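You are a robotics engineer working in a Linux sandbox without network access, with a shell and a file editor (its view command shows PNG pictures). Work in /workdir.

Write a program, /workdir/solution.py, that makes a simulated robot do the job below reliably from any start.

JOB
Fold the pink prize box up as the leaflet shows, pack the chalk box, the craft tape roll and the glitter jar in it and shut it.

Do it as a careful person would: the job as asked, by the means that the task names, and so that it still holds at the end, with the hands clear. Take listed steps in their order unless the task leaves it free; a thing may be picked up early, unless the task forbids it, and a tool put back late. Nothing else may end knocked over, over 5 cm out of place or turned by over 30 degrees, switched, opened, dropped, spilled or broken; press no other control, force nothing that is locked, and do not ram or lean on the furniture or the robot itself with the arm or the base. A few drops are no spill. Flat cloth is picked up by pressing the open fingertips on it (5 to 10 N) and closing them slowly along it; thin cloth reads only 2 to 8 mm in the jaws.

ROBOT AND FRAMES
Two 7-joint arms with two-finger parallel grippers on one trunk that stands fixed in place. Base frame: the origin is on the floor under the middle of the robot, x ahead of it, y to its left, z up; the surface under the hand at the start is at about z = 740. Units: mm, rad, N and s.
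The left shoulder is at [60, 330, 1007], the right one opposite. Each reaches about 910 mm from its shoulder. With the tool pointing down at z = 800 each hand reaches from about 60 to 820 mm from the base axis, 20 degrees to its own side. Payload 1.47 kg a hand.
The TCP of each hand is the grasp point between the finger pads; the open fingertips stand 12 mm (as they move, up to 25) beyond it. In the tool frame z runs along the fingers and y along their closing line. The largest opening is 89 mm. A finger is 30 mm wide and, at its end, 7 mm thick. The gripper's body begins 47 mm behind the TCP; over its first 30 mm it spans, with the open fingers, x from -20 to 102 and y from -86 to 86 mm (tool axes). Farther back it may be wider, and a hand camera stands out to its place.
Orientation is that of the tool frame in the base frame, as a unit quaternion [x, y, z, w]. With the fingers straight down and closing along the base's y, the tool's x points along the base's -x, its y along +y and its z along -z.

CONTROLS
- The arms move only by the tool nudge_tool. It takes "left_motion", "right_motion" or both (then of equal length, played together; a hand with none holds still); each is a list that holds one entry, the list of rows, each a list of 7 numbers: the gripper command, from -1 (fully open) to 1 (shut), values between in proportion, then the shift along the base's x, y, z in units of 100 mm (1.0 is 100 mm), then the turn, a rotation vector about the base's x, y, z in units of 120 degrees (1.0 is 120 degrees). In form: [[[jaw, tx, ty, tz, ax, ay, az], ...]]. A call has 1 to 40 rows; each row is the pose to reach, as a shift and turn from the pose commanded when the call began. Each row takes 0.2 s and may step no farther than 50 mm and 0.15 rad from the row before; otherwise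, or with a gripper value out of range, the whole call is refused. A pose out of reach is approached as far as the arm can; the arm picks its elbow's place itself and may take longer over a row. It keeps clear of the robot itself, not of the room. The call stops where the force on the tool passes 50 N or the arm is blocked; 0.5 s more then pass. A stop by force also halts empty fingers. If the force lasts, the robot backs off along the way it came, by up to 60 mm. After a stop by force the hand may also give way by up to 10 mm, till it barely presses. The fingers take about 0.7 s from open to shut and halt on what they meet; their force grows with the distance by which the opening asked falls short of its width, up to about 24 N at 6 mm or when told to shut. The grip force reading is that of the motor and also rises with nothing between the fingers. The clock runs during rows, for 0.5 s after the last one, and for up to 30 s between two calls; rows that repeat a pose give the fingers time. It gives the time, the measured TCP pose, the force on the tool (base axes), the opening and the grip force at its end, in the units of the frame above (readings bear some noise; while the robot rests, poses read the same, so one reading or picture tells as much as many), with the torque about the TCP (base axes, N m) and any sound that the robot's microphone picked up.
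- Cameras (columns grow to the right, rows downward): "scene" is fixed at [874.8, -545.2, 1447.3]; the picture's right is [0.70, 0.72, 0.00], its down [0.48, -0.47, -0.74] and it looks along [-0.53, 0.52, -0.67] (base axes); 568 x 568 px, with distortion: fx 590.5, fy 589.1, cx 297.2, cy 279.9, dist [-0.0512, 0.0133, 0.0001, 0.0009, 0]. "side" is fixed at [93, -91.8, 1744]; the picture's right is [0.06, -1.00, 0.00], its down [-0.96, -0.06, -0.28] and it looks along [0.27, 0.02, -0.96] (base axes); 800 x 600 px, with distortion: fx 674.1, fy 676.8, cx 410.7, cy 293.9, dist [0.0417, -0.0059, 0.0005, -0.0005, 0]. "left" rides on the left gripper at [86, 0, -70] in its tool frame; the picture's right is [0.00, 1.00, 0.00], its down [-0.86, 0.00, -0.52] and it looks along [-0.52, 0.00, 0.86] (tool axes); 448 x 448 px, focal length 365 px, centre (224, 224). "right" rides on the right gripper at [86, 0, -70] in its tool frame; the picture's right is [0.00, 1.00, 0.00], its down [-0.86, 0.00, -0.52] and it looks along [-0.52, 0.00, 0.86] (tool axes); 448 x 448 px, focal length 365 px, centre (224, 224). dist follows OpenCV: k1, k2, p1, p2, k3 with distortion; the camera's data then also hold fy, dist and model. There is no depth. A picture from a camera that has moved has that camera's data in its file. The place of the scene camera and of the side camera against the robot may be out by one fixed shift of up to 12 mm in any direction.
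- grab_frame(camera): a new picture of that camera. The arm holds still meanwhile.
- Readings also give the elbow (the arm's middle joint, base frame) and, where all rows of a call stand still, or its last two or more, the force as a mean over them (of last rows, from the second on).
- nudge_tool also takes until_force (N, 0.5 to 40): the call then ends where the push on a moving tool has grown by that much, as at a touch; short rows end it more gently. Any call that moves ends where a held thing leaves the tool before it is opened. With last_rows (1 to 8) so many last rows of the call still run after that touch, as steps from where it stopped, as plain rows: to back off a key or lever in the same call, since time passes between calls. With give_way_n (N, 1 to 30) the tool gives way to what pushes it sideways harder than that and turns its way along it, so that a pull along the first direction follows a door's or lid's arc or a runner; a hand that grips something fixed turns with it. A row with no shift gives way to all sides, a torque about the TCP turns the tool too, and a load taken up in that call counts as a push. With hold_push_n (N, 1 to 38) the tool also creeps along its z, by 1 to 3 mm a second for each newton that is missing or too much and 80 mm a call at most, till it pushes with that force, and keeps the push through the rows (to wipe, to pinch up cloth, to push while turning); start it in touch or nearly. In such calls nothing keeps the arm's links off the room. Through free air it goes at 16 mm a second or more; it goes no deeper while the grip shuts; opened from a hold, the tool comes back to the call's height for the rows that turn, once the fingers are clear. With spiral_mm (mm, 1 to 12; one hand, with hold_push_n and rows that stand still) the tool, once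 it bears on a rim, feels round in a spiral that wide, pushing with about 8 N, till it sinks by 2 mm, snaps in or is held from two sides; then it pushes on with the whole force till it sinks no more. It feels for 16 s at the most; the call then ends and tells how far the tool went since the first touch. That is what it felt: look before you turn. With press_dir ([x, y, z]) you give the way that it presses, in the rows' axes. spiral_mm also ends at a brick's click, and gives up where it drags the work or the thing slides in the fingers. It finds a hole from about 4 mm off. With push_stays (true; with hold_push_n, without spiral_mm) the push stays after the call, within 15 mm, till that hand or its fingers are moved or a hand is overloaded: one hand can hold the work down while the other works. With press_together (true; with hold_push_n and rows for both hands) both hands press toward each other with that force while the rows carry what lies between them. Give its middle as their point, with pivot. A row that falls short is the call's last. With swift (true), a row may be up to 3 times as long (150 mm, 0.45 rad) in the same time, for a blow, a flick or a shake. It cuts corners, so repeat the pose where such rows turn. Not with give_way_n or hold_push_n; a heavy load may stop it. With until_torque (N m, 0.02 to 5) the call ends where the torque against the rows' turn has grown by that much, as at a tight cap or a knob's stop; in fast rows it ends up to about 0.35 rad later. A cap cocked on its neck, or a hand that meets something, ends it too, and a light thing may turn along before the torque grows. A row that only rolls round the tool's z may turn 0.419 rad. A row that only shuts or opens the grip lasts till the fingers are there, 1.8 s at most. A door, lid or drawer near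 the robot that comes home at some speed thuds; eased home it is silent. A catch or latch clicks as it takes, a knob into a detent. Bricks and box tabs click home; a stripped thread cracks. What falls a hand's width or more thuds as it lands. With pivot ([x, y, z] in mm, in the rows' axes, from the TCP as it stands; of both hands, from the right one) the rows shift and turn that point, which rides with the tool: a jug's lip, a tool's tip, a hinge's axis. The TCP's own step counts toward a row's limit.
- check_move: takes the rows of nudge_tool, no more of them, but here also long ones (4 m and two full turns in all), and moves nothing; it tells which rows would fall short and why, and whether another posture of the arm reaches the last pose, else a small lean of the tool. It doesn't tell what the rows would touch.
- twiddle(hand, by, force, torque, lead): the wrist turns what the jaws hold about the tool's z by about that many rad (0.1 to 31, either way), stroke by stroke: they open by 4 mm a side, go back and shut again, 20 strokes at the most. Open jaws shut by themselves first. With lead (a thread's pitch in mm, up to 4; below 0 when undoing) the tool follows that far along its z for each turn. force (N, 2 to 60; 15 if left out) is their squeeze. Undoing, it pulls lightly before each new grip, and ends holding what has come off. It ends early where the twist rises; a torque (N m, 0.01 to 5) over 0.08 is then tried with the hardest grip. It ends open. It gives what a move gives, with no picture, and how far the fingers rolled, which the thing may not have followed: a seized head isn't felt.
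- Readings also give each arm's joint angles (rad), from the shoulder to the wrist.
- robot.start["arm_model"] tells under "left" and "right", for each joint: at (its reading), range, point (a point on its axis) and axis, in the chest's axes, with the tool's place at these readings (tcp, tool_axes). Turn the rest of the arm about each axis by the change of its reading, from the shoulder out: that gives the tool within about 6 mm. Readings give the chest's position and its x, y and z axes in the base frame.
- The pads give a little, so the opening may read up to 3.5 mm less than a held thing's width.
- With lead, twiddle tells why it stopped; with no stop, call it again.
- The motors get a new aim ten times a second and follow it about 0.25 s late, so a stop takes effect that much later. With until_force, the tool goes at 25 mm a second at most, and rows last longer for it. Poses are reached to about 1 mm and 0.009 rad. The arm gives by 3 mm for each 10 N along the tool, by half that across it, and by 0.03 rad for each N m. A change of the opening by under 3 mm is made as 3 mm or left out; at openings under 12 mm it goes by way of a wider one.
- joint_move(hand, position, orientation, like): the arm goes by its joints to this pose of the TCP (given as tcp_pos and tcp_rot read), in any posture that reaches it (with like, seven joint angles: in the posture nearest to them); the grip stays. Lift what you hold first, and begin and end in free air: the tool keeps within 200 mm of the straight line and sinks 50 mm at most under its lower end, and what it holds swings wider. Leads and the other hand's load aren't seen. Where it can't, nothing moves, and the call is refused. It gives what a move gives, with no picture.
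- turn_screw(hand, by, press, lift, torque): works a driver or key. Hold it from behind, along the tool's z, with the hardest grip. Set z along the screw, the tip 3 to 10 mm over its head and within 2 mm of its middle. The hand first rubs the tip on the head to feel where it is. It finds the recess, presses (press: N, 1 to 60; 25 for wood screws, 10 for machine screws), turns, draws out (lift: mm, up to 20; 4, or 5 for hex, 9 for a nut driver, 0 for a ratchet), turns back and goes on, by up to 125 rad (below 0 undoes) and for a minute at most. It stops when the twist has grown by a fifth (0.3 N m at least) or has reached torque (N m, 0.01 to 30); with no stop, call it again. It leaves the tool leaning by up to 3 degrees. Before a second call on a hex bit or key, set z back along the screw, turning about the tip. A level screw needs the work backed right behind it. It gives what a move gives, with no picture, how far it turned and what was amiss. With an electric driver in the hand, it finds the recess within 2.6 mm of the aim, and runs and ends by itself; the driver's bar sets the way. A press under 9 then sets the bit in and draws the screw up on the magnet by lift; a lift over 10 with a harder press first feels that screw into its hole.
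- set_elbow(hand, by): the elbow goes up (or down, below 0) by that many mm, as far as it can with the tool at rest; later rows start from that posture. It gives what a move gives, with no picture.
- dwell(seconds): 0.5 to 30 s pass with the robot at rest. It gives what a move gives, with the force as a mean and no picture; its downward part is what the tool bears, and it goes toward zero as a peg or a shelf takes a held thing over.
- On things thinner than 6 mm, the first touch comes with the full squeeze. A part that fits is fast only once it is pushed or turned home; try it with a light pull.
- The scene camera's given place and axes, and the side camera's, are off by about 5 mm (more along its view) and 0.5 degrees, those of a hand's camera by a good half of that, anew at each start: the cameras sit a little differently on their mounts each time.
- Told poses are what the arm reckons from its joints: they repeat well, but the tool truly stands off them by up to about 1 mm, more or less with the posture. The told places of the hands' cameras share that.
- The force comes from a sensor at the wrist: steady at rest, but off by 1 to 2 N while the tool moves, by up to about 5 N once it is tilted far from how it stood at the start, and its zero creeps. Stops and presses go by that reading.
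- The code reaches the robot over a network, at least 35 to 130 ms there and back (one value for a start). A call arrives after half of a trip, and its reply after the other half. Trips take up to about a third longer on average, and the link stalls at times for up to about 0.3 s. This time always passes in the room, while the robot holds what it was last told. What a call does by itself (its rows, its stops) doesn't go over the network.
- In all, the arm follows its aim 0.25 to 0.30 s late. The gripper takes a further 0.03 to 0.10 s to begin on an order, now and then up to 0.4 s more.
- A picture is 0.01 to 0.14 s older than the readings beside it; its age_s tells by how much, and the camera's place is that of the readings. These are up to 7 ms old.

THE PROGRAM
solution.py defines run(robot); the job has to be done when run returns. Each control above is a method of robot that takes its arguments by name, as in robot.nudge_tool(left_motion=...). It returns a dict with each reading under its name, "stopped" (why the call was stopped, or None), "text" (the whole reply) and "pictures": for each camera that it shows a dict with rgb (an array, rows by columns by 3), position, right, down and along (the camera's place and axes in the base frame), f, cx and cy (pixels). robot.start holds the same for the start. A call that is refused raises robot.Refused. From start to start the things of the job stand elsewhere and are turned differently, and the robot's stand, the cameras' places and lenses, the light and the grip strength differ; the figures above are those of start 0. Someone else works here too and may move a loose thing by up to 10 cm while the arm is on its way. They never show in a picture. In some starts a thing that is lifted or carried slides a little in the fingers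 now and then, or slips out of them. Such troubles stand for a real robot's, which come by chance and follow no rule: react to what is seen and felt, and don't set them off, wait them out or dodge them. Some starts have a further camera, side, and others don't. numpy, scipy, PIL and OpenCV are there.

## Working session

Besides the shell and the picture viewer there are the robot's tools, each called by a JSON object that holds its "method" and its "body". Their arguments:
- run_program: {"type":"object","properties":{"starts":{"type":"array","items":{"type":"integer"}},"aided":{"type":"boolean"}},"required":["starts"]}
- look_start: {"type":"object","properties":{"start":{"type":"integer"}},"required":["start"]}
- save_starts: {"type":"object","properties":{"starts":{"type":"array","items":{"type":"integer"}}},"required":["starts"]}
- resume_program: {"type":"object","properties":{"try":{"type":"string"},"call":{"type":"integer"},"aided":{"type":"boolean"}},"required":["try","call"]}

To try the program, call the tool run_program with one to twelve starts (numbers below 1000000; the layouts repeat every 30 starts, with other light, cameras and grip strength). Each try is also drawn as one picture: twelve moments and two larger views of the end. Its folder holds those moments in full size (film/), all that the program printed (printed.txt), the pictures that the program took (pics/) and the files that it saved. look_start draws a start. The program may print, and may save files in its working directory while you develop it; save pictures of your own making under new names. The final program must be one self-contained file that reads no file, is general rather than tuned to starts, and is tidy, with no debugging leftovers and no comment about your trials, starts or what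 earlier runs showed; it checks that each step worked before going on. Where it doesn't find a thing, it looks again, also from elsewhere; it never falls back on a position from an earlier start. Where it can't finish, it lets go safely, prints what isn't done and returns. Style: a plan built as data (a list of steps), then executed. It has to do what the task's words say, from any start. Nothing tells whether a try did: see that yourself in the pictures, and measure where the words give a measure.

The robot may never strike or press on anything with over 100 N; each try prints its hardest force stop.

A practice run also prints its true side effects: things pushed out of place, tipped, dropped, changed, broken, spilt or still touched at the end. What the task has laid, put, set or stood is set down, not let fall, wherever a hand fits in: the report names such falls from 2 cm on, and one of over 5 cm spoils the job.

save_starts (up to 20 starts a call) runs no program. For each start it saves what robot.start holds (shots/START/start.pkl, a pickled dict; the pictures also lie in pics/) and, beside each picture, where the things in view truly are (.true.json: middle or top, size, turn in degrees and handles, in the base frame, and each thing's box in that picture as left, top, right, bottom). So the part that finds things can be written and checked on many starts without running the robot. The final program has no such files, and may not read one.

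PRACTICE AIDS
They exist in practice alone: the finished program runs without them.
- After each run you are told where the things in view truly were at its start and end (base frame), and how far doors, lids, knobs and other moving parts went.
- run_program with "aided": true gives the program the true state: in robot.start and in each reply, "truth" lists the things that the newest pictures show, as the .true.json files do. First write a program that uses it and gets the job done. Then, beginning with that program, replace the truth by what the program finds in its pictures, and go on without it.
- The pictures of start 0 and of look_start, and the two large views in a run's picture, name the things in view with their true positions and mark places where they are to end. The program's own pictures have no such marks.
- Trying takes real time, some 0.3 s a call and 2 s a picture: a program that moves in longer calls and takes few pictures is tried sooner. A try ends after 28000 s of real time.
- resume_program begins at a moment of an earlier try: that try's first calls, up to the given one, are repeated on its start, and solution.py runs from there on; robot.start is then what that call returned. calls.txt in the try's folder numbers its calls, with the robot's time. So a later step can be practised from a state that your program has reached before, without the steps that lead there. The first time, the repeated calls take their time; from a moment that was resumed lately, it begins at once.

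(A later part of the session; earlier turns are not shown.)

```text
truly, parts that move: pink prize box left lid wing turns from 90 (shut) to 0 (open) degrees: 0 at the start, 0 to 155.5 on the way, 90.5 at the end; pink prize box left back ear turns from 90 (shut) to 0 (open) degrees: 0 at the start, -26.2 to 148 on the way, 89.5 at the end; pink prize box lid turns from 90 (shut) to 0 (open) degrees: 0 at the start, -3.1 to 91.7 on the way, 91.7 at the end; pink prize box back wall turns from 90 (shut) to 0 (open) degrees: -0 at the start, -1.1 to 90.5 on the way, 89.6 at the end; pink prize box left side turns from 90 (shut) to 0 (open) degrees: 0 at the start, 0 to 145.5 on the way, 89.3 at the end; pink prize box lid flap turns from 90 (shut) to 0 (open) degrees: 0 at the start, 0 to 105.2 on the way, 88.4 at the end; pink prize box right lid wing turns from 90 (shut) to 0 (open) degrees: 0 at the start, 0 to 154.2 on the way, 92.1 at the end; pink prize box right back ear turns from 90 (shut) to 0 (open) degrees: 0 at the start, -27.9 to 147.8 on the way, 89.6 at the end
The box is packed and shut.

start 43: the program ran to its end; ended at 779 s after 392 calls; force stops 0; side effects: none; picture: runs/041_start43/film.png
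truly, at the start (base frame, mm): pink prize box middle [452.0, -142.0, 749.0], turned 179.0 degrees; chalk box middle [355.0, 156.0, 758.0], turned 149.0 degrees; pink prize box inside top [452.0, -144.0, 751.0], turned 179.0 degrees; craft tape roll middle [614.0, 106.0, 758.0], turned -6.0 degrees; glitter jar middle [488.0, 120.0, 760.0], turned -91.0 degrees; project board middle [452.0, -154.0, 744.0], turned -91.0 degrees; pink prize box back wall middle [450.0, -238.0, 749.0], turned to -0.0 degrees (shut 90.0, open 0.0); pink prize box right side middle [341.0, -140.0, 749.0], turned to 0.0 degrees (shut 90.0, open 0.0); pink prize box right back ear middle [339.0, -235.0, 749.0], turned to 0.0 degrees (shut 90.0, open 0.0); pink prize box front wall middle [454.0, -46.0, 749.0], turned to -0.0 degrees (shut 90.0, open 0.0); pink prize box left side middle [562.0, -144.0, 749.0], turned to 0.0 degrees (shut 90.0, open 0.0); pink prize box left back ear middle [560.0, -239.0, 749.0], turned to 0.0 degrees (shut 90.0, open 0.0); pink prize box wall top middle [454.0, -19.0, 749.0], turned to -0.0 degrees (shut 90.0, open 0.0); pink prize box right front ear middle [343.0, -42.0, 749.0], turned to -0.0 degrees (shut 90.0, open 0.0); pink prize box lid middle [448.0, -328.0, 749.0], turned to 0.0 degrees (shut 90.0, open 0.0); pink prize box inner wall middle [455.0, 8.0, 749.0], turned to 0.0 degrees (shut 90.0, open 0.0)
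truly, at the end (base frame, mm): pink prize box middle [454.0, -89.0, 749.0], turned 180.0 degrees; chalk box middle [455.0, -91.0, 761.0], turned 90.0 degrees; pink prize box inside top [454.0, -91.0, 751.0], turned 180.0 degrees; craft tape roll middle [410.0, -91.0, 761.0], turned 69.0 degrees; glitter jar middle [504.0, -91.0, 763.0], turned -91.0 degrees; pink prize box wall top middle [455.0, -21.0, 798.0], turned to 86.8 degrees (shut 90.0, open 0.0); pink prize box front wall middle [455.0, -17.0, 774.0], turned to 89.4 degrees (shut 90.0, open 0.0); pink prize box left front ear middle [512.0, -21.0, 774.0], turned to 89.6 degrees (shut 90.0, open 0.0); pink prize box inner wall middle [455.0, -24.0, 774.0], turned to 92.3 degrees (shut 90.0, open 0.0); pink prize box lid flap middle [455.0, -28.0, 774.0], turned to 87.2 degrees (shut 90.0, open 0.0); pink prize box right front ear middle [397.0, -20.0, 774.0], turned to 89.6 degrees (shut 90.0, open 0.0); prize box leaflet middle [740.0, -270.0, 873.0], turned -89.0 degrees; pink prize box lid middle [454.0, -95.0, 796.0], turned to 92.7 degrees (shut 90.0, open 0.0); pink prize box left lid wing middle [536.0, -93.0, 777.0], turned to 90.8 degrees (shut 90.0, open 0.0); pink prize box left side middle [541.0, -90.0, 774.0], turned to 89.4 degrees (shut 90.0, open 0.0); pink prize box left back ear middle [513.0, -158.0, 774.0], turned to 89.5 degrees (shut 90.0, open 0.0)
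truly, parts that move: pink prize box back wall turns from 90 (shut) to 0 (open) degrees: -0 at the start, -0.1 to 90.5 on the way, 89 at the end; pink prize box right side turns from 90 (shut) to 0 (open) degrees: 0 at the start, 0 to 146.6 on the way, 89.8 at the end; pink prize box right back ear turns from 90 (shut) to 0 (open) degrees: 0 at the start, -27.9 to 148 on the way, 89.5 at the end; pink prize box front wall turns from 90 (shut) to 0 (open) degrees: -0 at the start, -0.2 to 90.6 on the way, 89.4 at the end; pink prize box left side turns from 90 (shut) to 0 (open) degrees: 0 at the start, 0 to 145.7 on the way, 89.4 at the end; pink prize box left back ear turns from 90 (shut) to 0 (open) degrees: 0 at the start, -26.7 to 148.5 on the way, 89.5 at the end; pink prize box wall top turns from 90 (shut) to 0 (open) degrees: -0 at the start, -0 to 97.5 on the way, 86.8 at the end; pink prize box right front ear turns from 90 (shut) to 0 (open) degrees: -0 at the start, -27.9 to 148.9 on the way, 89.6 at the end
The box is packed and shut.

start 44: the program ran to its end; ended at 797 s after 394 calls; force stops 0; side effects: none; picture: runs/041_start44/film.png
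truly, at the start (base frame, mm): pink prize box middle [445.0, -125.0, 749.0], turned 180.0 degrees; chalk box middle [534.0, 168.0, 758.0], turned -177.0 degrees; pink prize box inside top [445.0, -127.0, 751.0], turned 180.0 degrees; craft tape roll middle [391.0, 149.0, 758.0], turned 178.0 degrees; glitter jar middle [573.0, 47.0, 760.0], turned -47.0 degrees; pink prize box back wall middle [445.0, -221.0, 749.0], turned to -0.0 degrees (shut 90.0, open 0.0); pink prize box lid middle [444.0, -311.0, 749.0], turned to 0.0 degrees (shut 90.0, open 0.0); pink prize box inner wall middle [445.0, 25.0, 749.0], turned to 0.0 degrees (shut 90.0, open 0.0); pink prize box right back ear middle [334.0, -220.0, 749.0], turned to 0.0 degrees (shut 90.0, open 0.0); project board middle [445.0, -137.0, 744.0], turned -90.0 degrees; pink prize box right lid wing middle [344.0, -314.0, 749.0], turned to 0.0 degrees (shut 90.0, open 0.0); pink prize box left back ear middle [555.0, -220.0, 749.0], turned to 0.0 degrees (shut 90.0, open 0.0); pink prize box left lid wing middle [545.0, -314.0, 749.0], turned to 0.0 degrees (shut 90.0, open 0.0); pink prize box wall top middle [445.0, -2.0, 749.0], turned to -0.0 degrees (shut 90.0, open 0.0); pink prize box right side middle [334.0, -125.0, 749.0], turned to 0.0 degrees (shut 90.0, open 0.0); pink prize box lid flap middle [444.0, -397.0, 749.0], turned to 0.0 degrees (shut 90.0, open 0.0)
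truly, at the end (base frame, mm): pink prize box middle [453.0, -89.0, 749.0], turned -179.0 degrees; chalk box middle [454.0, -90.0, 761.0], turned -89.0 degrees; pink prize box inside top [453.0, -91.0, 751.0], turned -179.0 degrees; craft tape roll middle [408.0, -91.0, 761.0], turned 178.0 degrees; glitter jar middle [503.0, -89.0, 763.0], turned 13.0 degrees; pink prize box wall top middle [451.0, -20.0, 798.0], turned to 86.6 degrees (shut 90.0, open 0.0); pink prize box left front ear middle [509.0, -19.0, 774.0], turned to 89.6 degrees (shut 90.0, open 0.0); pink prize box front wall middle [451.0, -17.0, 774.0], turned to 89.4 degrees (shut 90.0, open 0.0); pink prize box inner wall middle [452.0, -24.0, 774.0], turned to 92.5 degrees (shut 90.0, open 0.0); pink prize box lid flap middle [452.0, -28.0, 774.0], turned to 87.9 degrees (shut 90.0, open 0.0); pink prize box right front ear middle [394.0, -22.0, 774.0], turned to 89.6 degrees (shut 90.0, open 0.0); pink prize box lid middle [453.0, -94.0, 796.0], turned to 92.2 degrees (shut 90.0, open 0.0); pink prize box left lid wing middle [535.0, -90.0, 777.0], turned to 90.5 degrees (shut 90.0, open 0.0); pink prize box left side middle [540.0, -87.0, 774.0], turned to 89.3 degrees (shut 90.0, open 0.0); pink prize box back wall middle [455.0, -161.0, 774.0], turned to 89.4 degrees (shut 90.0, open 0.0); pink prize box left back ear middle [514.0, -156.0, 774.0], turned to 89.5 degrees (shut 90.0, open 0.0)
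truly, parts that move: pink prize box back wall turns from 90 (shut) to 0 (open) degrees: -0 at the start, -0.2 to 90.5 on the way, 89.4 at the end; pink prize box lid turns from 90 (shut) to 0 (open) degrees: 0 at the start, -3 to 92.2 on the way, 92.2 at the end; pink prize box inner wall turns from 90 (shut) to 0 (open) degrees: 0 at the start, 0 to 108.3 on the way, 92.5 at the end; pink prize box right back ear turns from 90 (shut) to 0 (open) degrees: 0 at the start, -27.9 to 147 on the way, 89.6 at the end; pink prize box right lid wing turns from 90 (shut) to 0 (open) degrees: 0 at the start, 0 to 154.2 on the way, 92.1 at the end; pink prize box left back ear turns from 90 (shut) to 0 (open) degrees: 0 at the start, -23.7 to 147.7 on the way, 89.5 at the end; pink prize box left lid wing turns from 90 (shut) to 0 (open) degrees: 0 at the start, 0 to 153.2 on the way, 90.5 at the end; pink prize box wall top turns from 90 (shut) to 0 (open) degrees: -0 at the start, -0 to 97.6 on the way, 86.6 at the end
The box is packed and shut.

start 47: the program ran to its end; ended at 766 s after 388 calls; force stops 0; side effects: none; picture: runs/041_start47/film.png
truly, at the start (base frame, mm): pink prize box middle [399.0, -143.0, 749.0], turned -180.0 degrees; chalk box middle [341.0, 180.0, 758.0], turned 46.0 degrees; pink prize box inside top [399.0, -144.0, 751.0], turned -180.0 degrees; craft tape roll middle [264.0, 89.0, 758.0], turned 45.0 degrees; glitter jar middle [554.0, 116.0, 760.0], turned 1.0 degrees; pink prize box inner wall middle [399.0, 8.0, 749.0], turned to 0.0 degrees (shut 90.0, open 0.0); project board middle [399.0, -154.0, 744.0], turned -90.0 degrees; pink prize box wall top middle [399.0, -19.0, 749.0], turned to -0.0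 degrees (shut 90.0, open 0.0); pink prize box back wall middle [399.0, -238.0, 749.0], turned to -0.0 degrees (shut 90.0, open 0.0); pink prize box left side middle [510.0, -143.0, 749.0], turned to 0.0 degrees (shut 90.0, open 0.0); pink prize box left back ear middle [510.0, -238.0, 749.0], turned to 0.0 degrees (shut 90.0, open 0.0); pink prize box front wall middle [399.0, -47.0, 749.0], turned to -0.0 degrees (shut 90.0, open 0.0); pink prize box left front ear middle [510.0, -45.0, 749.0], turned to -0.0 degrees (shut 90.0, open 0.0); pink prize box right side middle [289.0, -143.0, 749.0], turned to 0.0 degrees (shut 90.0, open 0.0); pink prize box right back ear middle [289.0, -238.0, 749.0], turned to 0.0 degrees (shut 90.0, open 0.0); pink prize box lid middle [399.0, -329.0, 749.0], turned to 0.0 degrees (shut 90.0, open 0.0)
truly, at the end (base frame, mm): pink prize box middle [436.0, -90.0, 749.0], turned -177.0 degrees; chalk box middle [435.0, -92.0, 761.0], turned 93.0 degrees; pink prize box inside top [436.0, -92.0, 751.0], turned -177.0 degrees; craft tape roll middle [390.0, -96.0, 761.0], turned 46.0 degrees; glitter jar middle [485.0, -91.0, 763.0], turned 65.0 degrees; pink prize box wall top middle [432.0, -22.0, 798.0], turned to 87.9 degrees (shut 90.0, open 0.0); pink prize box left front ear middle [490.0, -19.0, 774.0], turned to 89.6 degrees (shut 90.0, open 0.0); pink prize box front wall middle [432.0, -18.0, 774.0], turned to 89.4 degrees (shut 90.0, open 0.0); pink prize box inner wall middle [433.0, -25.0, 774.0], turned to 91.3 degrees (shut 90.0, open 0.0); pink prize box lid flap middle [433.0, -30.0, 778.0], turned to 86.9 degrees (shut 90.0, open 0.0); pink prize box right front ear middle [375.0, -24.0, 774.0], turned to 89.6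 degrees (shut 90.0, open 0.0); pink prize box lid middle [436.0, -97.0, 797.0], turned to 92.7 degrees (shut 90.0, open 0.0); pink prize box left lid wing middle [517.0, -90.0, 779.0], turned to 91.9 degrees (shut 90.0, open 0.0); pink prize box left side middle [522.0, -86.0, 774.0], turned to 89.2 degrees (shut 90.0, open 0.0); prize box leaflet middle [705.0, -65.0, 873.0], turned -85.0 degrees; pink prize box left back ear middle [499.0, -156.0, 774.0], turned to 89.4 degrees (shut 90.0, open 0.0)
truly, parts that move: pink prize box inner wall turns from 90 (shut) to 0 (open) degrees: 0 at the start, 0 to 108.8 on the way, 91.3 at the end; pink prize box wall top turns from 90 (shut) to 0 (open) degrees: -0 at the start, -0.1 to 98.1 on the way, 87.9 at the end; pink prize box back wall turns from 90 (shut) to 0 (open) degrees: -0 at the start, -0.2 to 90.5 on the way, 87.4 at the end; pink prize box left side turns from 90 (shut) to 0 (open) degrees: 0 at the start, 0 to 146.5 on the way, 89.2 at the end; pink prize box left back ear turns from 90 (shut) to 0 (open) degrees: 0 at the start, -27.9 to 149.6 on the way, 89.4 at the end; pink prize box front wall turns from 90 (shut) to 0 (open) degrees: -0 at the start, -0 to 90.6 on the way, 89.4 at the end; pink prize box left front ear turns from 90 (shut) to 0 (open) degrees: -0 at the start, -27.9 to 148.5 on the way, 89.6 at the end; pink prize box right side turns from 90 (shut) to 0 (open) degrees: 0 at the start, 0 to 145 on the way, 89.7 at the end
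The box is packed and shut.

start 50: the program ran to its end; ended at 819 s after 416 calls; force stops 0; side effects: none; picture: runs/041_start50/film.png
truly, at the start (base frame, mm): pink prize box middle [398.0, -139.0, 749.0], turned 180.0 degrees; chalk box middle [339.0, 70.0, 758.0], turned 165.0 degrees; pink prize box inside top [398.0, -141.0, 751.0], turned 180.0 degrees; craft tape roll middle [482.0, 170.0, 758.0], turned -143.0 degrees; glitter jar middle [471.0, 63.0, 760.0], turned 98.0 degrees; project board middle [398.0, -151.0, 744.0], turned -90.0 degrees; pink prize box left side middle [509.0, -139.0, 749.0], turned to 0.0 degrees (shut 90.0, open 0.0); pink prize box back wall middle [398.0, -235.0, 749.0], turned to -0.0 degrees (shut 90.0, open 0.0); pink prize box left back ear middle [509.0, -235.0, 749.0], turned to 0.0 degrees (shut 90.0, open 0.0); pink prize box front wall middle [399.0, -43.0, 749.0], turned to -0.0 degrees (shut 90.0, open 0.0); pink prize box left front ear middle [509.0, -42.0, 749.0], turned to -0.0 degrees (shut 90.0, open 0.0); pink prize box right side middle [288.0, -139.0, 749.0], turned to 0.0 degrees (shut 90.0, open 0.0); pink prize box wall top middle [399.0, -16.0, 749.0], turned to -0.0 degrees (shut 90.0, open 0.0); pink prize box right back ear middle [288.0, -234.0, 749.0], turned to 0.0 degrees (shut 90.0, open 0.0); pink prize box lid middle [398.0, -326.0, 749.0], turned to 0.0 degrees (shut 90.0, open 0.0); pink prize box inner wall middle [399.0, 11.0, 749.0], turned to 0.0 degrees (shut 90.0, open 0.0)
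truly, at the end (base frame, mm): pink prize box middle [436.0, -90.0, 749.0], turned -180.0 degrees; chalk box middle [438.0, -91.0, 761.0], turned 90.0 degrees; pink prize box inside top [436.0, -91.0, 751.0], turned -180.0 degrees; craft tape roll middle [391.0, -91.0, 761.0], turned -142.0 degrees; glitter jar middle [486.0, -91.0, 763.0], turned 98.0 degrees; pink prize box wall top middle [436.0, -21.0, 798.0], turned to 87.3 degrees (shut 90.0, open 0.0); pink prize box left front ear middle [494.0, -21.0, 774.0], turned to 89.6 degrees (shut 90.0, open 0.0); pink prize box front wall middle [436.0, -18.0, 774.0], turned to 89.4 degrees (shut 90.0, open 0.0); pink prize box inner wall middle [436.0, -25.0, 774.0], turned to 91.8 degrees (shut 90.0, open 0.0); pink prize box lid flap middle [436.0, -28.0, 775.0], turned to 88.5 degrees (shut 90.0, open 0.0); pink prize box right front ear middle [379.0, -21.0, 774.0], turned to 89.6 degrees (shut 90.0, open 0.0); pink prize box lid middle [436.0, -95.0, 796.0], turned to 91.7 degrees (shut 90.0, open 0.0); pink prize box left lid wing middle [518.0, -92.0, 778.0], turned to 92.7 degrees (shut 90.0, open 0.0); pink prize box left side middle [523.0, -89.0, 774.0], turned to 89.3 degrees (shut 90.0, open 0.0); pink prize box left back ear middle [496.0, -158.0, 774.0], turned to 89.6 degrees (shut 90.0, open 0.0); pink prize box back wall middle [437.0, -161.0, 774.0], turned to 89.7 degrees (shut 90.0, open 0.0)
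truly, parts that move: pink prize box left side turns from 90 (shut) to 0 (open) degrees: 0 at the start, 0 to 144.2 on the way, 89.3 at the end; pink prize box back wall turns from 90 (shut) to 0 (open) degrees: -0 at the start, -0.2 to 90.5 on the way, 89.7 at the end; pink prize box left back ear turns from 90 (shut) to 0 (open) degrees: 0 at the start, -22.6 to 148.1 on the way, 89.6 at the end; pink prize box front wall turns from 90 (shut) to 0 (open) degrees: -0 at the start, -0.1 to 90.7 on the way, 89.4 at the end; pink prize box left front ear turns from 90 (shut) to 0 (open) degrees: -0 at the start, -22.6 to 150.7 on the way, 89.6 at the end; pink prize box right side turns from 90 (shut) to 0 (open) degrees: 0 at the start, 0 to 146.9 on the way, 89.9 at the end; pink prize box wall top turns from 90 (shut) to 0 (open) degrees: -0 at the start, -0 to 98.1 on the way, 87.3 at the end; pink prize box right back ear turns from 90 (shut) to 0 (open) degrees: 0 at the start, -27.9 to 147.2 on the way, 89.6 at the end
The box is packed and shut.

start 52: the program ran to its end; ended at 810 s after 402 calls; force stops 0; side effects: none; picture: runs/041_start52/film.png
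truly, at the start (base frame, mm): pink prize box middle [460.0, -143.0, 749.0], turned -180.0 degrees; chalk box middle [305.0, 123.0, 758.0], turned 3.0 degrees; pink prize box inside top [460.0, -145.0, 751.0], turned -180.0 degrees; craft tape roll middle [426.0, 189.0, 758.0], turned 67.0 degrees; glitter jar middle [585.0, 59.0, 760.0], turned -169.0 degrees; pink prize box back wall middle [460.0, -239.0, 749.0], turned to -0.0 degrees (shut 90.0, open 0.0); project board middle [460.0, -155.0, 744.0], turned -90.0 degrees; pink prize box right back ear middle [350.0, -238.0, 749.0], turned to 0.0 degrees (shut 90.0, open 0.0); pink prize box lid middle [460.0, -329.0, 749.0], turned to 0.0 degrees (shut 90.0, open 0.0); pink prize box right side middle [349.0, -143.0, 749.0], turned to 0.0 degrees (shut 90.0, open 0.0); pink prize box left back ear middle [571.0, -238.0, 749.0], turned to 0.0 degrees (shut 90.0, open 0.0); pink prize box right lid wing middle [360.0, -332.0, 749.0], turned to 0.0 degrees (shut 90.0, open 0.0); pink prize box left side middle [571.0, -143.0, 749.0], turned to 0.0 degrees (shut 90.0, open 0.0); pink prize box left lid wing middle [560.0, -332.0, 749.0], turned to 0.0 degrees (shut 90.0, open 0.0); pink prize box front wall middle [460.0, -47.0, 749.0], turned to -0.0 degrees (shut 90.0, open 0.0); pink prize box right front ear middle [349.0, -46.0, 749.0], turned to -0.0 degrees (shut 90.0, open 0.0)
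truly, at the end (base frame, mm): pink prize box middle [454.0, -88.0, 749.0], turned -178.0 degrees; chalk box middle [454.0, -90.0, 761.0], turned 92.0 degrees; pink prize box inside top [454.0, -90.0, 751.0], turned -178.0 degrees; craft tape roll middle [410.0, -92.0, 761.0], turned 68.0 degrees; glitter jar middle [504.0, -90.0, 763.0], turned -125.0 degrees; pink prize box wall top middle [452.0, -20.0, 798.0], turned to 89.0 degrees (shut 90.0, open 0.0); pink prize box left front ear middle [510.0, -18.0, 774.0], turned to 89.6 degrees (shut 90.0, open 0.0); pink prize box front wall middle [452.0, -16.0, 774.0], turned to 89.4 degrees (shut 90.0, open 0.0); pink prize box inner wall middle [452.0, -23.0, 774.0], turned to 90.1 degrees (shut 90.0, open 0.0); pink prize box lid flap middle [452.0, -28.0, 775.0], turned to 86.0 degrees (shut 90.0, open 0.0); pink prize box right front ear middle [395.0, -21.0, 774.0], turned to 89.6 degrees (shut 90.0, open 0.0); pink prize box lid middle [454.0, -95.0, 796.0], turned to 93.7 degrees (shut 90.0, open 0.0); pink prize box left side middle [541.0, -86.0, 774.0], turned to 89.4 degrees (shut 90.0, open 0.0); pink prize box left lid wing middle [536.0, -90.0, 778.0], turned to 91.5 degrees (shut 90.0, open 0.0); pink prize box back wall middle [456.0, -161.0, 774.0], turned to 87.6 degrees (shut 90.0, open 0.0); pink prize box left back ear middle [516.0, -155.0, 774.0], turned to 89.4 degrees (shut 90.0, open 0.0)
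truly, parts that move: pink prize box back wall turns from 90 (shut) to 0 (open) degrees: -0 at the start, -0.2 to 90.5 on the way, 87.6 at the end; pink prize box right back ear turns from 90 (shut) to 0 (open) degrees: 0 at the start, -27.9 to 149.1 on the way, 89.4 at the end; pink prize box lid turns from 90 (shut) to 0 (open) degrees: 0 at the start, -3 to 93.7 on the way, 93.7 at the end; pink prize box right side turns from 90 (shut) to 0 (open) degrees: 0 at the start, 0 to 146.6 on the way, 89.9 at the end; pink prize box left back ear turns from 90 (shut) to 0 (open) degrees: 0 at the start, -27.9 to 148.8 on the way, 89.4 at the end; pink prize box right lid wing turns from 90 (shut) to 0 (open) degrees: 0 at the start, 0 to 154.7 on the way, 92.4 at the end; pink prize box left side turns from 90 (shut) to 0 (open) degrees: 0 at the start, 0 to 146.2 on the way, 89.4 at the end; pink prize box left lid wing turns from 90 (shut) to 0 (open) degrees: 0 at the start, 0 to 153.5 on the way, 91.5 at the end
The box is packed and shut.

start 54: the program ran to its end; ended at 786 s after 393 calls; force stops 0; side effects: none; picture: runs/041_start54/film.png
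truly, at the start (base frame, mm): pink prize box middle [460.0, -143.0, 749.0], turned -180.0 degrees; chalk box middle [523.0, 181.0, 758.0], turned 110.0 degrees; pink prize box inside top [460.0, -145.0, 751.0], turned -180.0 degrees; craft tape roll middle [443.0, 130.0, 758.0], turned 61.0 degrees; glitter jar middle [303.0, 55.0, 760.0], turned -103.0 degrees; pink prize box back wall middle [460.0, -239.0, 749.0], turned to -0.0 degrees (shut 90.0, open 0.0); project board middle [460.0, -155.0, 744.0], turned -90.0 degrees; pink prize box right side middle [349.0, -143.0, 749.0], turned to 0.0 degrees (shut 90.0, open 0.0); pink prize box right back ear middle [350.0, -238.0, 749.0], turned to 0.0 degrees (shut 90.0, open 0.0); pink prize box front wall middle [460.0, -47.0, 749.0], turned to -0.0 degrees (shut 90.0, open 0.0); pink prize box left side middle [571.0, -143.0, 749.0], turned to 0.0 degrees (shut 90.0, open 0.0); pink prize box lid middle [460.0, -329.0, 749.0], turned to 0.0 degrees (shut 90.0, open 0.0); pink prize box right front ear middle [349.0, -46.0, 749.0], turned to -0.0 degrees (shut 90.0, open 0.0); pink prize box left back ear middle [571.0, -238.0, 749.0], turned to 0.0 degrees (shut 90.0, open 0.0); pink prize box wall top middle [460.0, -20.0, 749.0], turned to -0.0 degrees (shut 90.0, open 0.0); pink prize box right lid wing middle [360.0, -332.0, 749.0], turned to 0.0 degrees (shut 90.0, open 0.0)
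truly, at the end (base frame, mm): pink prize box middle [451.0, -89.0, 749.0], turned -179.0 degrees; chalk box middle [453.0, -92.0, 761.0], turned 90.0 degrees; pink prize box inside top [452.0, -91.0, 751.0], turned -179.0 degrees; craft tape roll middle [406.0, -91.0, 761.0], turned 60.0 degrees; glitter jar middle [501.0, -91.0, 763.0], turned -104.0 degrees; pink prize box wall top middle [451.0, -21.0, 798.0], turned to 87.3 degrees (shut 90.0, open 0.0); pink prize box left front ear middle [508.0, -20.0, 774.0], turned to 89.6 degrees (shut 90.0, open 0.0); pink prize box front wall middle [451.0, -18.0, 774.0], turned to 89.4 degrees (shut 90.0, open 0.0); pink prize box inner wall middle [451.0, -25.0, 774.0], turned to 91.8 degrees (shut 90.0, open 0.0); pink prize box lid flap middle [451.0, -29.0, 776.0], turned to 86.3 degrees (shut 90.0, open 0.0); pink prize box right front ear middle [393.0, -22.0, 774.0], turned to 89.6 degrees (shut 90.0, open 0.0); pink prize box lid middle [452.0, -96.0, 796.0], turned to 93.4 degrees (shut 90.0, open 0.0); pink prize box left lid wing middle [534.0, -93.0, 778.0], turned to 89.2 degrees (shut 90.0, open 0.0); pink prize box left side middle [538.0, -88.0, 774.0], turned to 89.3 degrees (shut 90.0, open 0.0); pink prize box left back ear middle [512.0, -157.0, 774.0], turned to 89.4 degrees (shut 90.0, open 0.0); pink prize box back wall middle [452.0, -162.0, 774.0], turned to 87.5 degrees (shut 90.0, open 0.0)
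truly, parts that move: pink prize box back wall turns from 90 (shut) to 0 (open) degrees: -0 at the start, -0.2 to 90.5 on the way, 87.5 at the end; pink prize box right side turns from 90 (shut) to 0 (open) degrees: 0 at the start, 0 to 147.2 on the way, 89.8 at the end; pink prize box right back ear turns from 90 (shut) to 0 (open) degrees: 0 at the start, -30.2 to 149.3 on the way, 89.4 at the end; pink prize box front wall turns from 90 (shut) to 0 (open) degrees: -0 at the start, -0.1 to 90.6 on the way, 89.4 at the end; pink prize box left side turns from 90 (shut) to 0 (open) degrees: 0 at the start, 0 to 145 on the way, 89.3 at the end; pink prize box lid turns from 90 (shut) to 0 (open) degrees: 0 at the start, -3 to 93.4 on the way, 93.4 at the end; pink prize box right front ear turns from 90 (shut) to 0 (open) degrees: -0 at the start, -30.3 to 148.6 on the way, 89.6 at the end; pink prize box left back ear turns from 90 (shut) to 0 (open) degrees: 0 at the start, -24.7 to 149 on the way, 89.4 at the end
The box is packed and shut.

start 55: the program ran to its end; ended at 806 s after 393 calls; force stops 0; side effects: none; picture: runs/041_start55/film.png
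truly, at the start (base frame, mm): pink prize box middle [446.0, -175.0, 749.0], turned 180.0 degrees; chalk box middle [590.0, 120.0, 758.0], turned -105.0 degrees; pink prize box inside top [446.0, -177.0, 751.0], turned 180.0 degrees; craft tape roll middle [449.0, 169.0, 758.0], turned 141.0 degrees; glitter jar middle [312.0, 53.0, 760.0], turned -107.0 degrees; pink prize box back wall middle [446.0, -271.0, 749.0], turned to -0.0 degrees (shut 90.0, open 0.0); project board middle [446.0, -187.0, 744.0], turned -90.0 degrees; pink prize box left back ear middle [556.0, -271.0, 749.0], turned to 0.0 degrees (shut 90.0, open 0.0); pink prize box lid middle [445.0, -361.0, 749.0], turned to 0.0 degrees (shut 90.0, open 0.0); pink prize box left side middle [557.0, -175.0, 749.0], turned to 0.0 degrees (shut 90.0, open 0.0); pink prize box right back ear middle [335.0, -270.0, 749.0], turned to 0.0 degrees (shut 90.0, open 0.0); pink prize box left lid wing middle [545.0, -365.0, 749.0], turned to 0.0 degrees (shut 90.0, open 0.0); pink prize box right side middle [335.0, -174.0, 749.0], turned to 0.0 degrees (shut 90.0, open 0.0); pink prize box right lid wing middle [345.0, -364.0, 749.0], turned to 0.0 degrees (shut 90.0, open 0.0); pink prize box front wall middle [446.0, -79.0, 749.0], turned to -0.0 degrees (shut 90.0, open 0.0); pink prize box lid flap middle [445.0, -447.0, 749.0], turned to 0.0 degrees (shut 90.0, open 0.0)
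truly, at the end (base frame, mm): pink prize box middle [454.0, -90.0, 749.0], turned -179.0 degrees; chalk box middle [454.0, -91.0, 761.0], turned -89.0 degrees; pink prize box inside top [454.0, -92.0, 751.0], turned -179.0 degrees; craft tape roll middle [408.0, -93.0, 761.0], turned 141.0 degrees; glitter jar middle [504.0, -92.0, 763.0], turned -107.0 degrees; pink prize box wall top middle [453.0, -22.0, 798.0], turned to 87.6 degrees (shut 90.0, open 0.0); pink prize box left front ear middle [510.0, -21.0, 774.0], turned to 89.6 degrees (shut 90.0, open 0.0); pink prize box front wall middle [453.0, -19.0, 774.0], turned to 89.4 degrees (shut 90.0, open 0.0); pink prize box inner wall middle [453.0, -26.0, 774.0], turned to 91.5 degrees (shut 90.0, open 0.0); pink prize box lid flap middle [453.0, -29.0, 772.0], turned to 87.0 degrees (shut 90.0, open 0.0); pink prize box right front ear middle [395.0, -23.0, 774.0], turned to 89.6 degrees (shut 90.0, open 0.0); pink prize box lid middle [454.0, -96.0, 795.0], turned to 93.1 degrees (shut 90.0, open 0.0); pink prize box left side middle [541.0, -89.0, 774.0], turned to 89.5 degrees (shut 90.0, open 0.0); pink prize box left lid wing middle [536.0, -92.0, 776.0], turned to 89.9 degrees (shut 90.0, open 0.0); project board middle [448.0, -189.0, 744.0], turned -90.0 degrees; pink prize box back wall middle [455.0, -162.0, 774.0], turned to 89.4 degrees (shut 90.0, open 0.0)
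truly, parts that move: pink prize box back wall turns from 90 (shut) to 0 (open) degrees: -0 at the start, -1.3 to 90.5 on the way, 89.4 at the end; pink prize box left back ear turns from 90 (shut) to 0 (open) degrees: 0 at the start, -27.9 to 149.8 on the way, 89.5 at the end; pink prize box lid turns from 90 (shut) to 0 (open) degrees: 0 at the start, -3.1 to 93.1 on the way, 93.1 at the end; pink prize box left side turns from 90 (shut) to 0 (open) degrees: 0 at the start, 0 to 146.4 on the way, 89.5 at the end; pink prize box right back ear turns from 90 (shut) to 0 (open) degrees: 0 at the start, -26.6 to 150.1 on the way, 89.5 at the end; pink prize box left lid wing turns from 90 (shut) to 0 (open) degrees: 0 at the start, 0 to 154.6 on the way, 89.9 at the end; pink prize box right side turns from 90 (shut) to 0 (open) degrees: 0 at the start, 0 to 145.6 on the way, 89.8 at the end; pink prize box right lid wing turns from 90 (shut) to 0 (open) degrees: 0 at the start, 0 to 154 on the way, 92 at the end
The box is packed and shut.

start 57: the program ran to its end; ended at 790 s after 390 calls; force stops 0; side effects: none; picture: runs/041_start57/film.png
truly, at the start (base frame, mm): pink prize box middle [450.0, -97.0, 749.0], turned -179.0 degrees; chalk box middle [532.0, 142.0, 758.0], turned -74.0 degrees; pink prize box inside top [450.0, -99.0, 751.0], turned -179.0 degrees; craft tape roll middle [401.0, 135.0, 758.0], turned 145.0 degrees; glitter jar middle [314.0, 74.0, 760.0], turned -159.0 degrees; pink prize box back wall middle [452.0, -193.0, 749.0], turned to -0.0 degrees (shut 90.0, open 0.0); project board middle [450.0, -109.0, 744.0], turned -89.0 degrees; pink prize box right side middle [339.0, -99.0, 749.0], turned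 to 0.0 degrees (shut 90.0, open 0.0); pink prize box right back ear middle [342.0, -195.0, 749.0], turned to 0.0 degrees (shut 90.0, open 0.0); pink prize box left side middle [561.0, -94.0, 749.0], turned to 0.0 degrees (shut 90.0, open 0.0); pink prize box left back ear middle [563.0, -189.0, 749.0], turned to 0.0 degrees (shut 90.0, open 0.0); pink prize box front wall middle [448.0, -1.0, 749.0], turned to -0.0 degrees (shut 90.0, open 0.0); pink prize box lid middle [454.0, -283.0, 749.0], turned to 0.0 degrees (shut 90.0, open 0.0); pink prize box wall top middle [447.0, 26.0, 749.0], turned to -0.0 degrees (shut 90.0, open 0.0); pink prize box right lid wing middle [354.0, -288.0, 749.0], turned to 0.0 degrees (shut 90.0, open 0.0); pink prize box right front ear middle [337.0, -2.0, 749.0], turned to -0.0 degrees (shut 90.0, open 0.0)
truly, at the end (base frame, mm): pink prize box middle [452.0, -88.0, 749.0], turned -179.0 degrees; chalk box middle [452.0, -90.0, 761.0], turned -88.0 degrees; pink prize box inside top [452.0, -90.0, 751.0], turned -179.0 degrees; craft tape roll middle [405.0, -93.0, 761.0], turned 145.0 degrees; glitter jar middle [500.0, -91.0, 763.0], turned -160.0 degrees; pink prize box wall top middle [450.0, -20.0, 798.0], turned to 87.9 degrees (shut 90.0, open 0.0); pink prize box left front ear middle [507.0, -18.0, 774.0], turned to 89.6 degrees (shut 90.0, open 0.0); pink prize box front wall middle [450.0, -16.0, 774.0], turned to 89.4 degrees (shut 90.0, open 0.0); pink prize box inner wall middle [450.0, -24.0, 774.0], turned to 91.2 degrees (shut 90.0, open 0.0); pink prize box lid flap middle [450.0, -28.0, 774.0], turned to 86.3 degrees (shut 90.0, open 0.0); pink prize box right front ear middle [393.0, -21.0, 774.0], turned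 to 89.6 degrees (shut 90.0, open 0.0); pink prize box lid middle [452.0, -95.0, 796.0], turned to 93.5 degrees (shut 90.0, open 0.0); pink prize box left side middle [538.0, -86.0, 774.0], turned to 89.4 degrees (shut 90.0, open 0.0); pink prize box left lid wing middle [533.0, -90.0, 777.0], turned to 91.5 degrees (shut 90.0, open 0.0); pink prize box back wall middle [453.0, -161.0, 774.0], turned to 88.1 degrees (shut 90.0, open 0.0); pink prize box left back ear middle [513.0, -155.0, 774.0], turned to 89.4 degrees (shut 90.0, open 0.0)
truly, parts that move: pink prize box back wall turns from 90 (shut) to 0 (open) degrees: -0 at the start, -0.2 to 90.5 on the way, 88.1 at the end; pink prize box right side turns from 90 (shut) to 0 (open) degrees: 0 at the start, 0 to 146 on the way, 90 at the end; pink prize box right back ear turns from 90 (shut) to 0 (open) degrees: 0 at the start, -27.7 to 149.9 on the way, 89.5 at the end; pink prize box left side turns from 90 (shut) to 0 (open) degrees: 0 at the start, 0 to 145.8 on the way, 89.4 at the end; pink prize box left back ear turns from 90 (shut) to 0 (open) degrees: 0 at the start, -26.8 to 147.8 on the way, 89.4 at the end; pink prize box front wall turns from 90 (shut) to 0 (open) degrees: -0 at the start, -0.1 to 90.6 on the way, 89.4 at the end; pink prize box lid turns from 90 (shut) to 0 (open) degrees: 0 at the start, -3.1 to 93.5 on the way, 93.5 at the end; pink prize box wall top turns from 90 (shut) to 0 (open) degrees: -0 at the start, -0.1 to 98.2 on the way, 87.9 at the end
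The box is packed and shut.

start 59: the program ran to its end; ended at 843 s after 416 calls; force stops 0; side effects: none; picture: runs/041_start59/film.png
truly, at the start (base frame, mm): pink prize box middle [405.0, -141.0, 749.0], turned -179.0 degrees; chalk box middle [301.0, 137.0, 758.0], turned 38.0 degrees; pink prize box inside top [405.0, -142.0, 751.0], turned -179.0 degrees; craft tape roll middle [522.0, 178.0, 758.0], turned 61.0 degrees; glitter jar middle [409.0, 102.0, 760.0], turned -143.0 degrees; pink prize box left side middle [515.0, -139.0, 749.0], turned to 0.0 degrees (shut 90.0, open 0.0); project board middle [405.0, -152.0, 744.0], turned -89.0 degrees; pink prize box front wall middle [403.0, -45.0, 749.0], turned to -0.0 degrees (shut 90.0, open 0.0); pink prize box left front ear middle [514.0, -42.0, 749.0], turned to -0.0 degrees (shut 90.0, open 0.0); pink prize box wall top middle [403.0, -18.0, 749.0], turned to -0.0 degrees (shut 90.0, open 0.0); pink prize box back wall middle [406.0, -236.0, 749.0], turned to -0.0 degrees (shut 90.0, open 0.0); pink prize box left back ear middle [516.0, -234.0, 749.0], turned to 0.0 degrees (shut 90.0, open 0.0); pink prize box inner wall middle [403.0, 9.0, 749.0], turned to 0.0 degrees (shut 90.0, open 0.0); pink prize box right side middle [294.0, -142.0, 749.0], turned to 0.0 degrees (shut 90.0, open 0.0); pink prize box right front ear middle [293.0, -45.0, 749.0], turned to -0.0 degrees (shut 90.0, open 0.0); prize box leaflet middle [707.0, -152.0, 873.0], turned -82.0 degrees
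truly, at the end (base frame, mm): pink prize box middle [441.0, -88.0, 749.0], turned -177.0 degrees; chalk box middle [441.0, -91.0, 761.0], turned 93.0 degrees; pink prize box inside top [441.0, -90.0, 751.0], turned -177.0 degrees; craft tape roll middle [395.0, -91.0, 761.0], turned 91.0 degrees; glitter jar middle [489.0, -87.0, 763.0], turned -143.0 degrees; pink prize box wall top middle [437.0, -20.0, 798.0], turned to 87.9 degrees (shut 90.0, open 0.0); pink prize box left front ear middle [494.0, -17.0, 774.0], turned to 89.6 degrees (shut 90.0, open 0.0); pink prize box front wall middle [437.0, -16.0, 774.0], turned to 89.4 degrees (shut 90.0, open 0.0); pink prize box inner wall middle [437.0, -23.0, 774.0], turned to 91.2 degrees (shut 90.0, open 0.0); pink prize box lid flap middle [437.0, -27.0, 773.0], turned to 87.8 degrees (shut 90.0, open 0.0); pink prize box right front ear middle [380.0, -23.0, 774.0], turned to 89.6 degrees (shut 90.0, open 0.0); pink prize box lid middle [441.0, -93.0, 795.0], turned to 92.3 degrees (shut 90.0, open 0.0); pink prize box left lid wing middle [522.0, -86.0, 777.0], turned to 91.1 degrees (shut 90.0, open 0.0); pink prize box left side middle [527.0, -83.0, 774.0], turned to 89.4 degrees (shut 90.0, open 0.0); pink prize box left back ear middle [504.0, -153.0, 774.0], turned to 89.6 degrees (shut 90.0, open 0.0); pink prize box back wall middle [445.0, -160.0, 774.0], turned to 89.7 degrees (shut 90.0, open 0.0)
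truly, parts that move: pink prize box left side turns from 90 (shut) to 0 (open) degrees: 0 at the start, 0 to 146.5 on the way, 89.4 at the end; pink prize box front wall turns from 90 (shut) to 0 (open) degrees: -0 at the start, -0 to 90.6 on the way, 89.4 at the end; pink prize box left front ear turns from 90 (shut) to 0 (open) degrees: -0 at the start, -27.9 to 150.3 on the way, 89.6 at the end; pink prize box wall top turns from 90 (shut) to 0 (open) degrees: -0 at the start, -0 to 98.1 on the way, 87.9 at the end; pink prize box back wall turns from 90 (shut) to 0 (open) degrees: -0 at the start, -0.2 to 90.5 on the way, 89.7 at the end; pink prize box left back ear turns from 90 (shut) to 0 (open) degrees: 0 at the start, -27.9 to 149.7 on the way, 89.6 at the end; pink prize box inner wall turns from 90 (shut) to 0 (open) degrees: 0 at the start, 0 to 106.9 on the way, 91.2 at the end; pink prize box right side turns from 90 (shut) to 0 (open) degrees: 0 at the start, 0 to 146.7 on the way, 89.8 at the end
The box is packed and shut.
```

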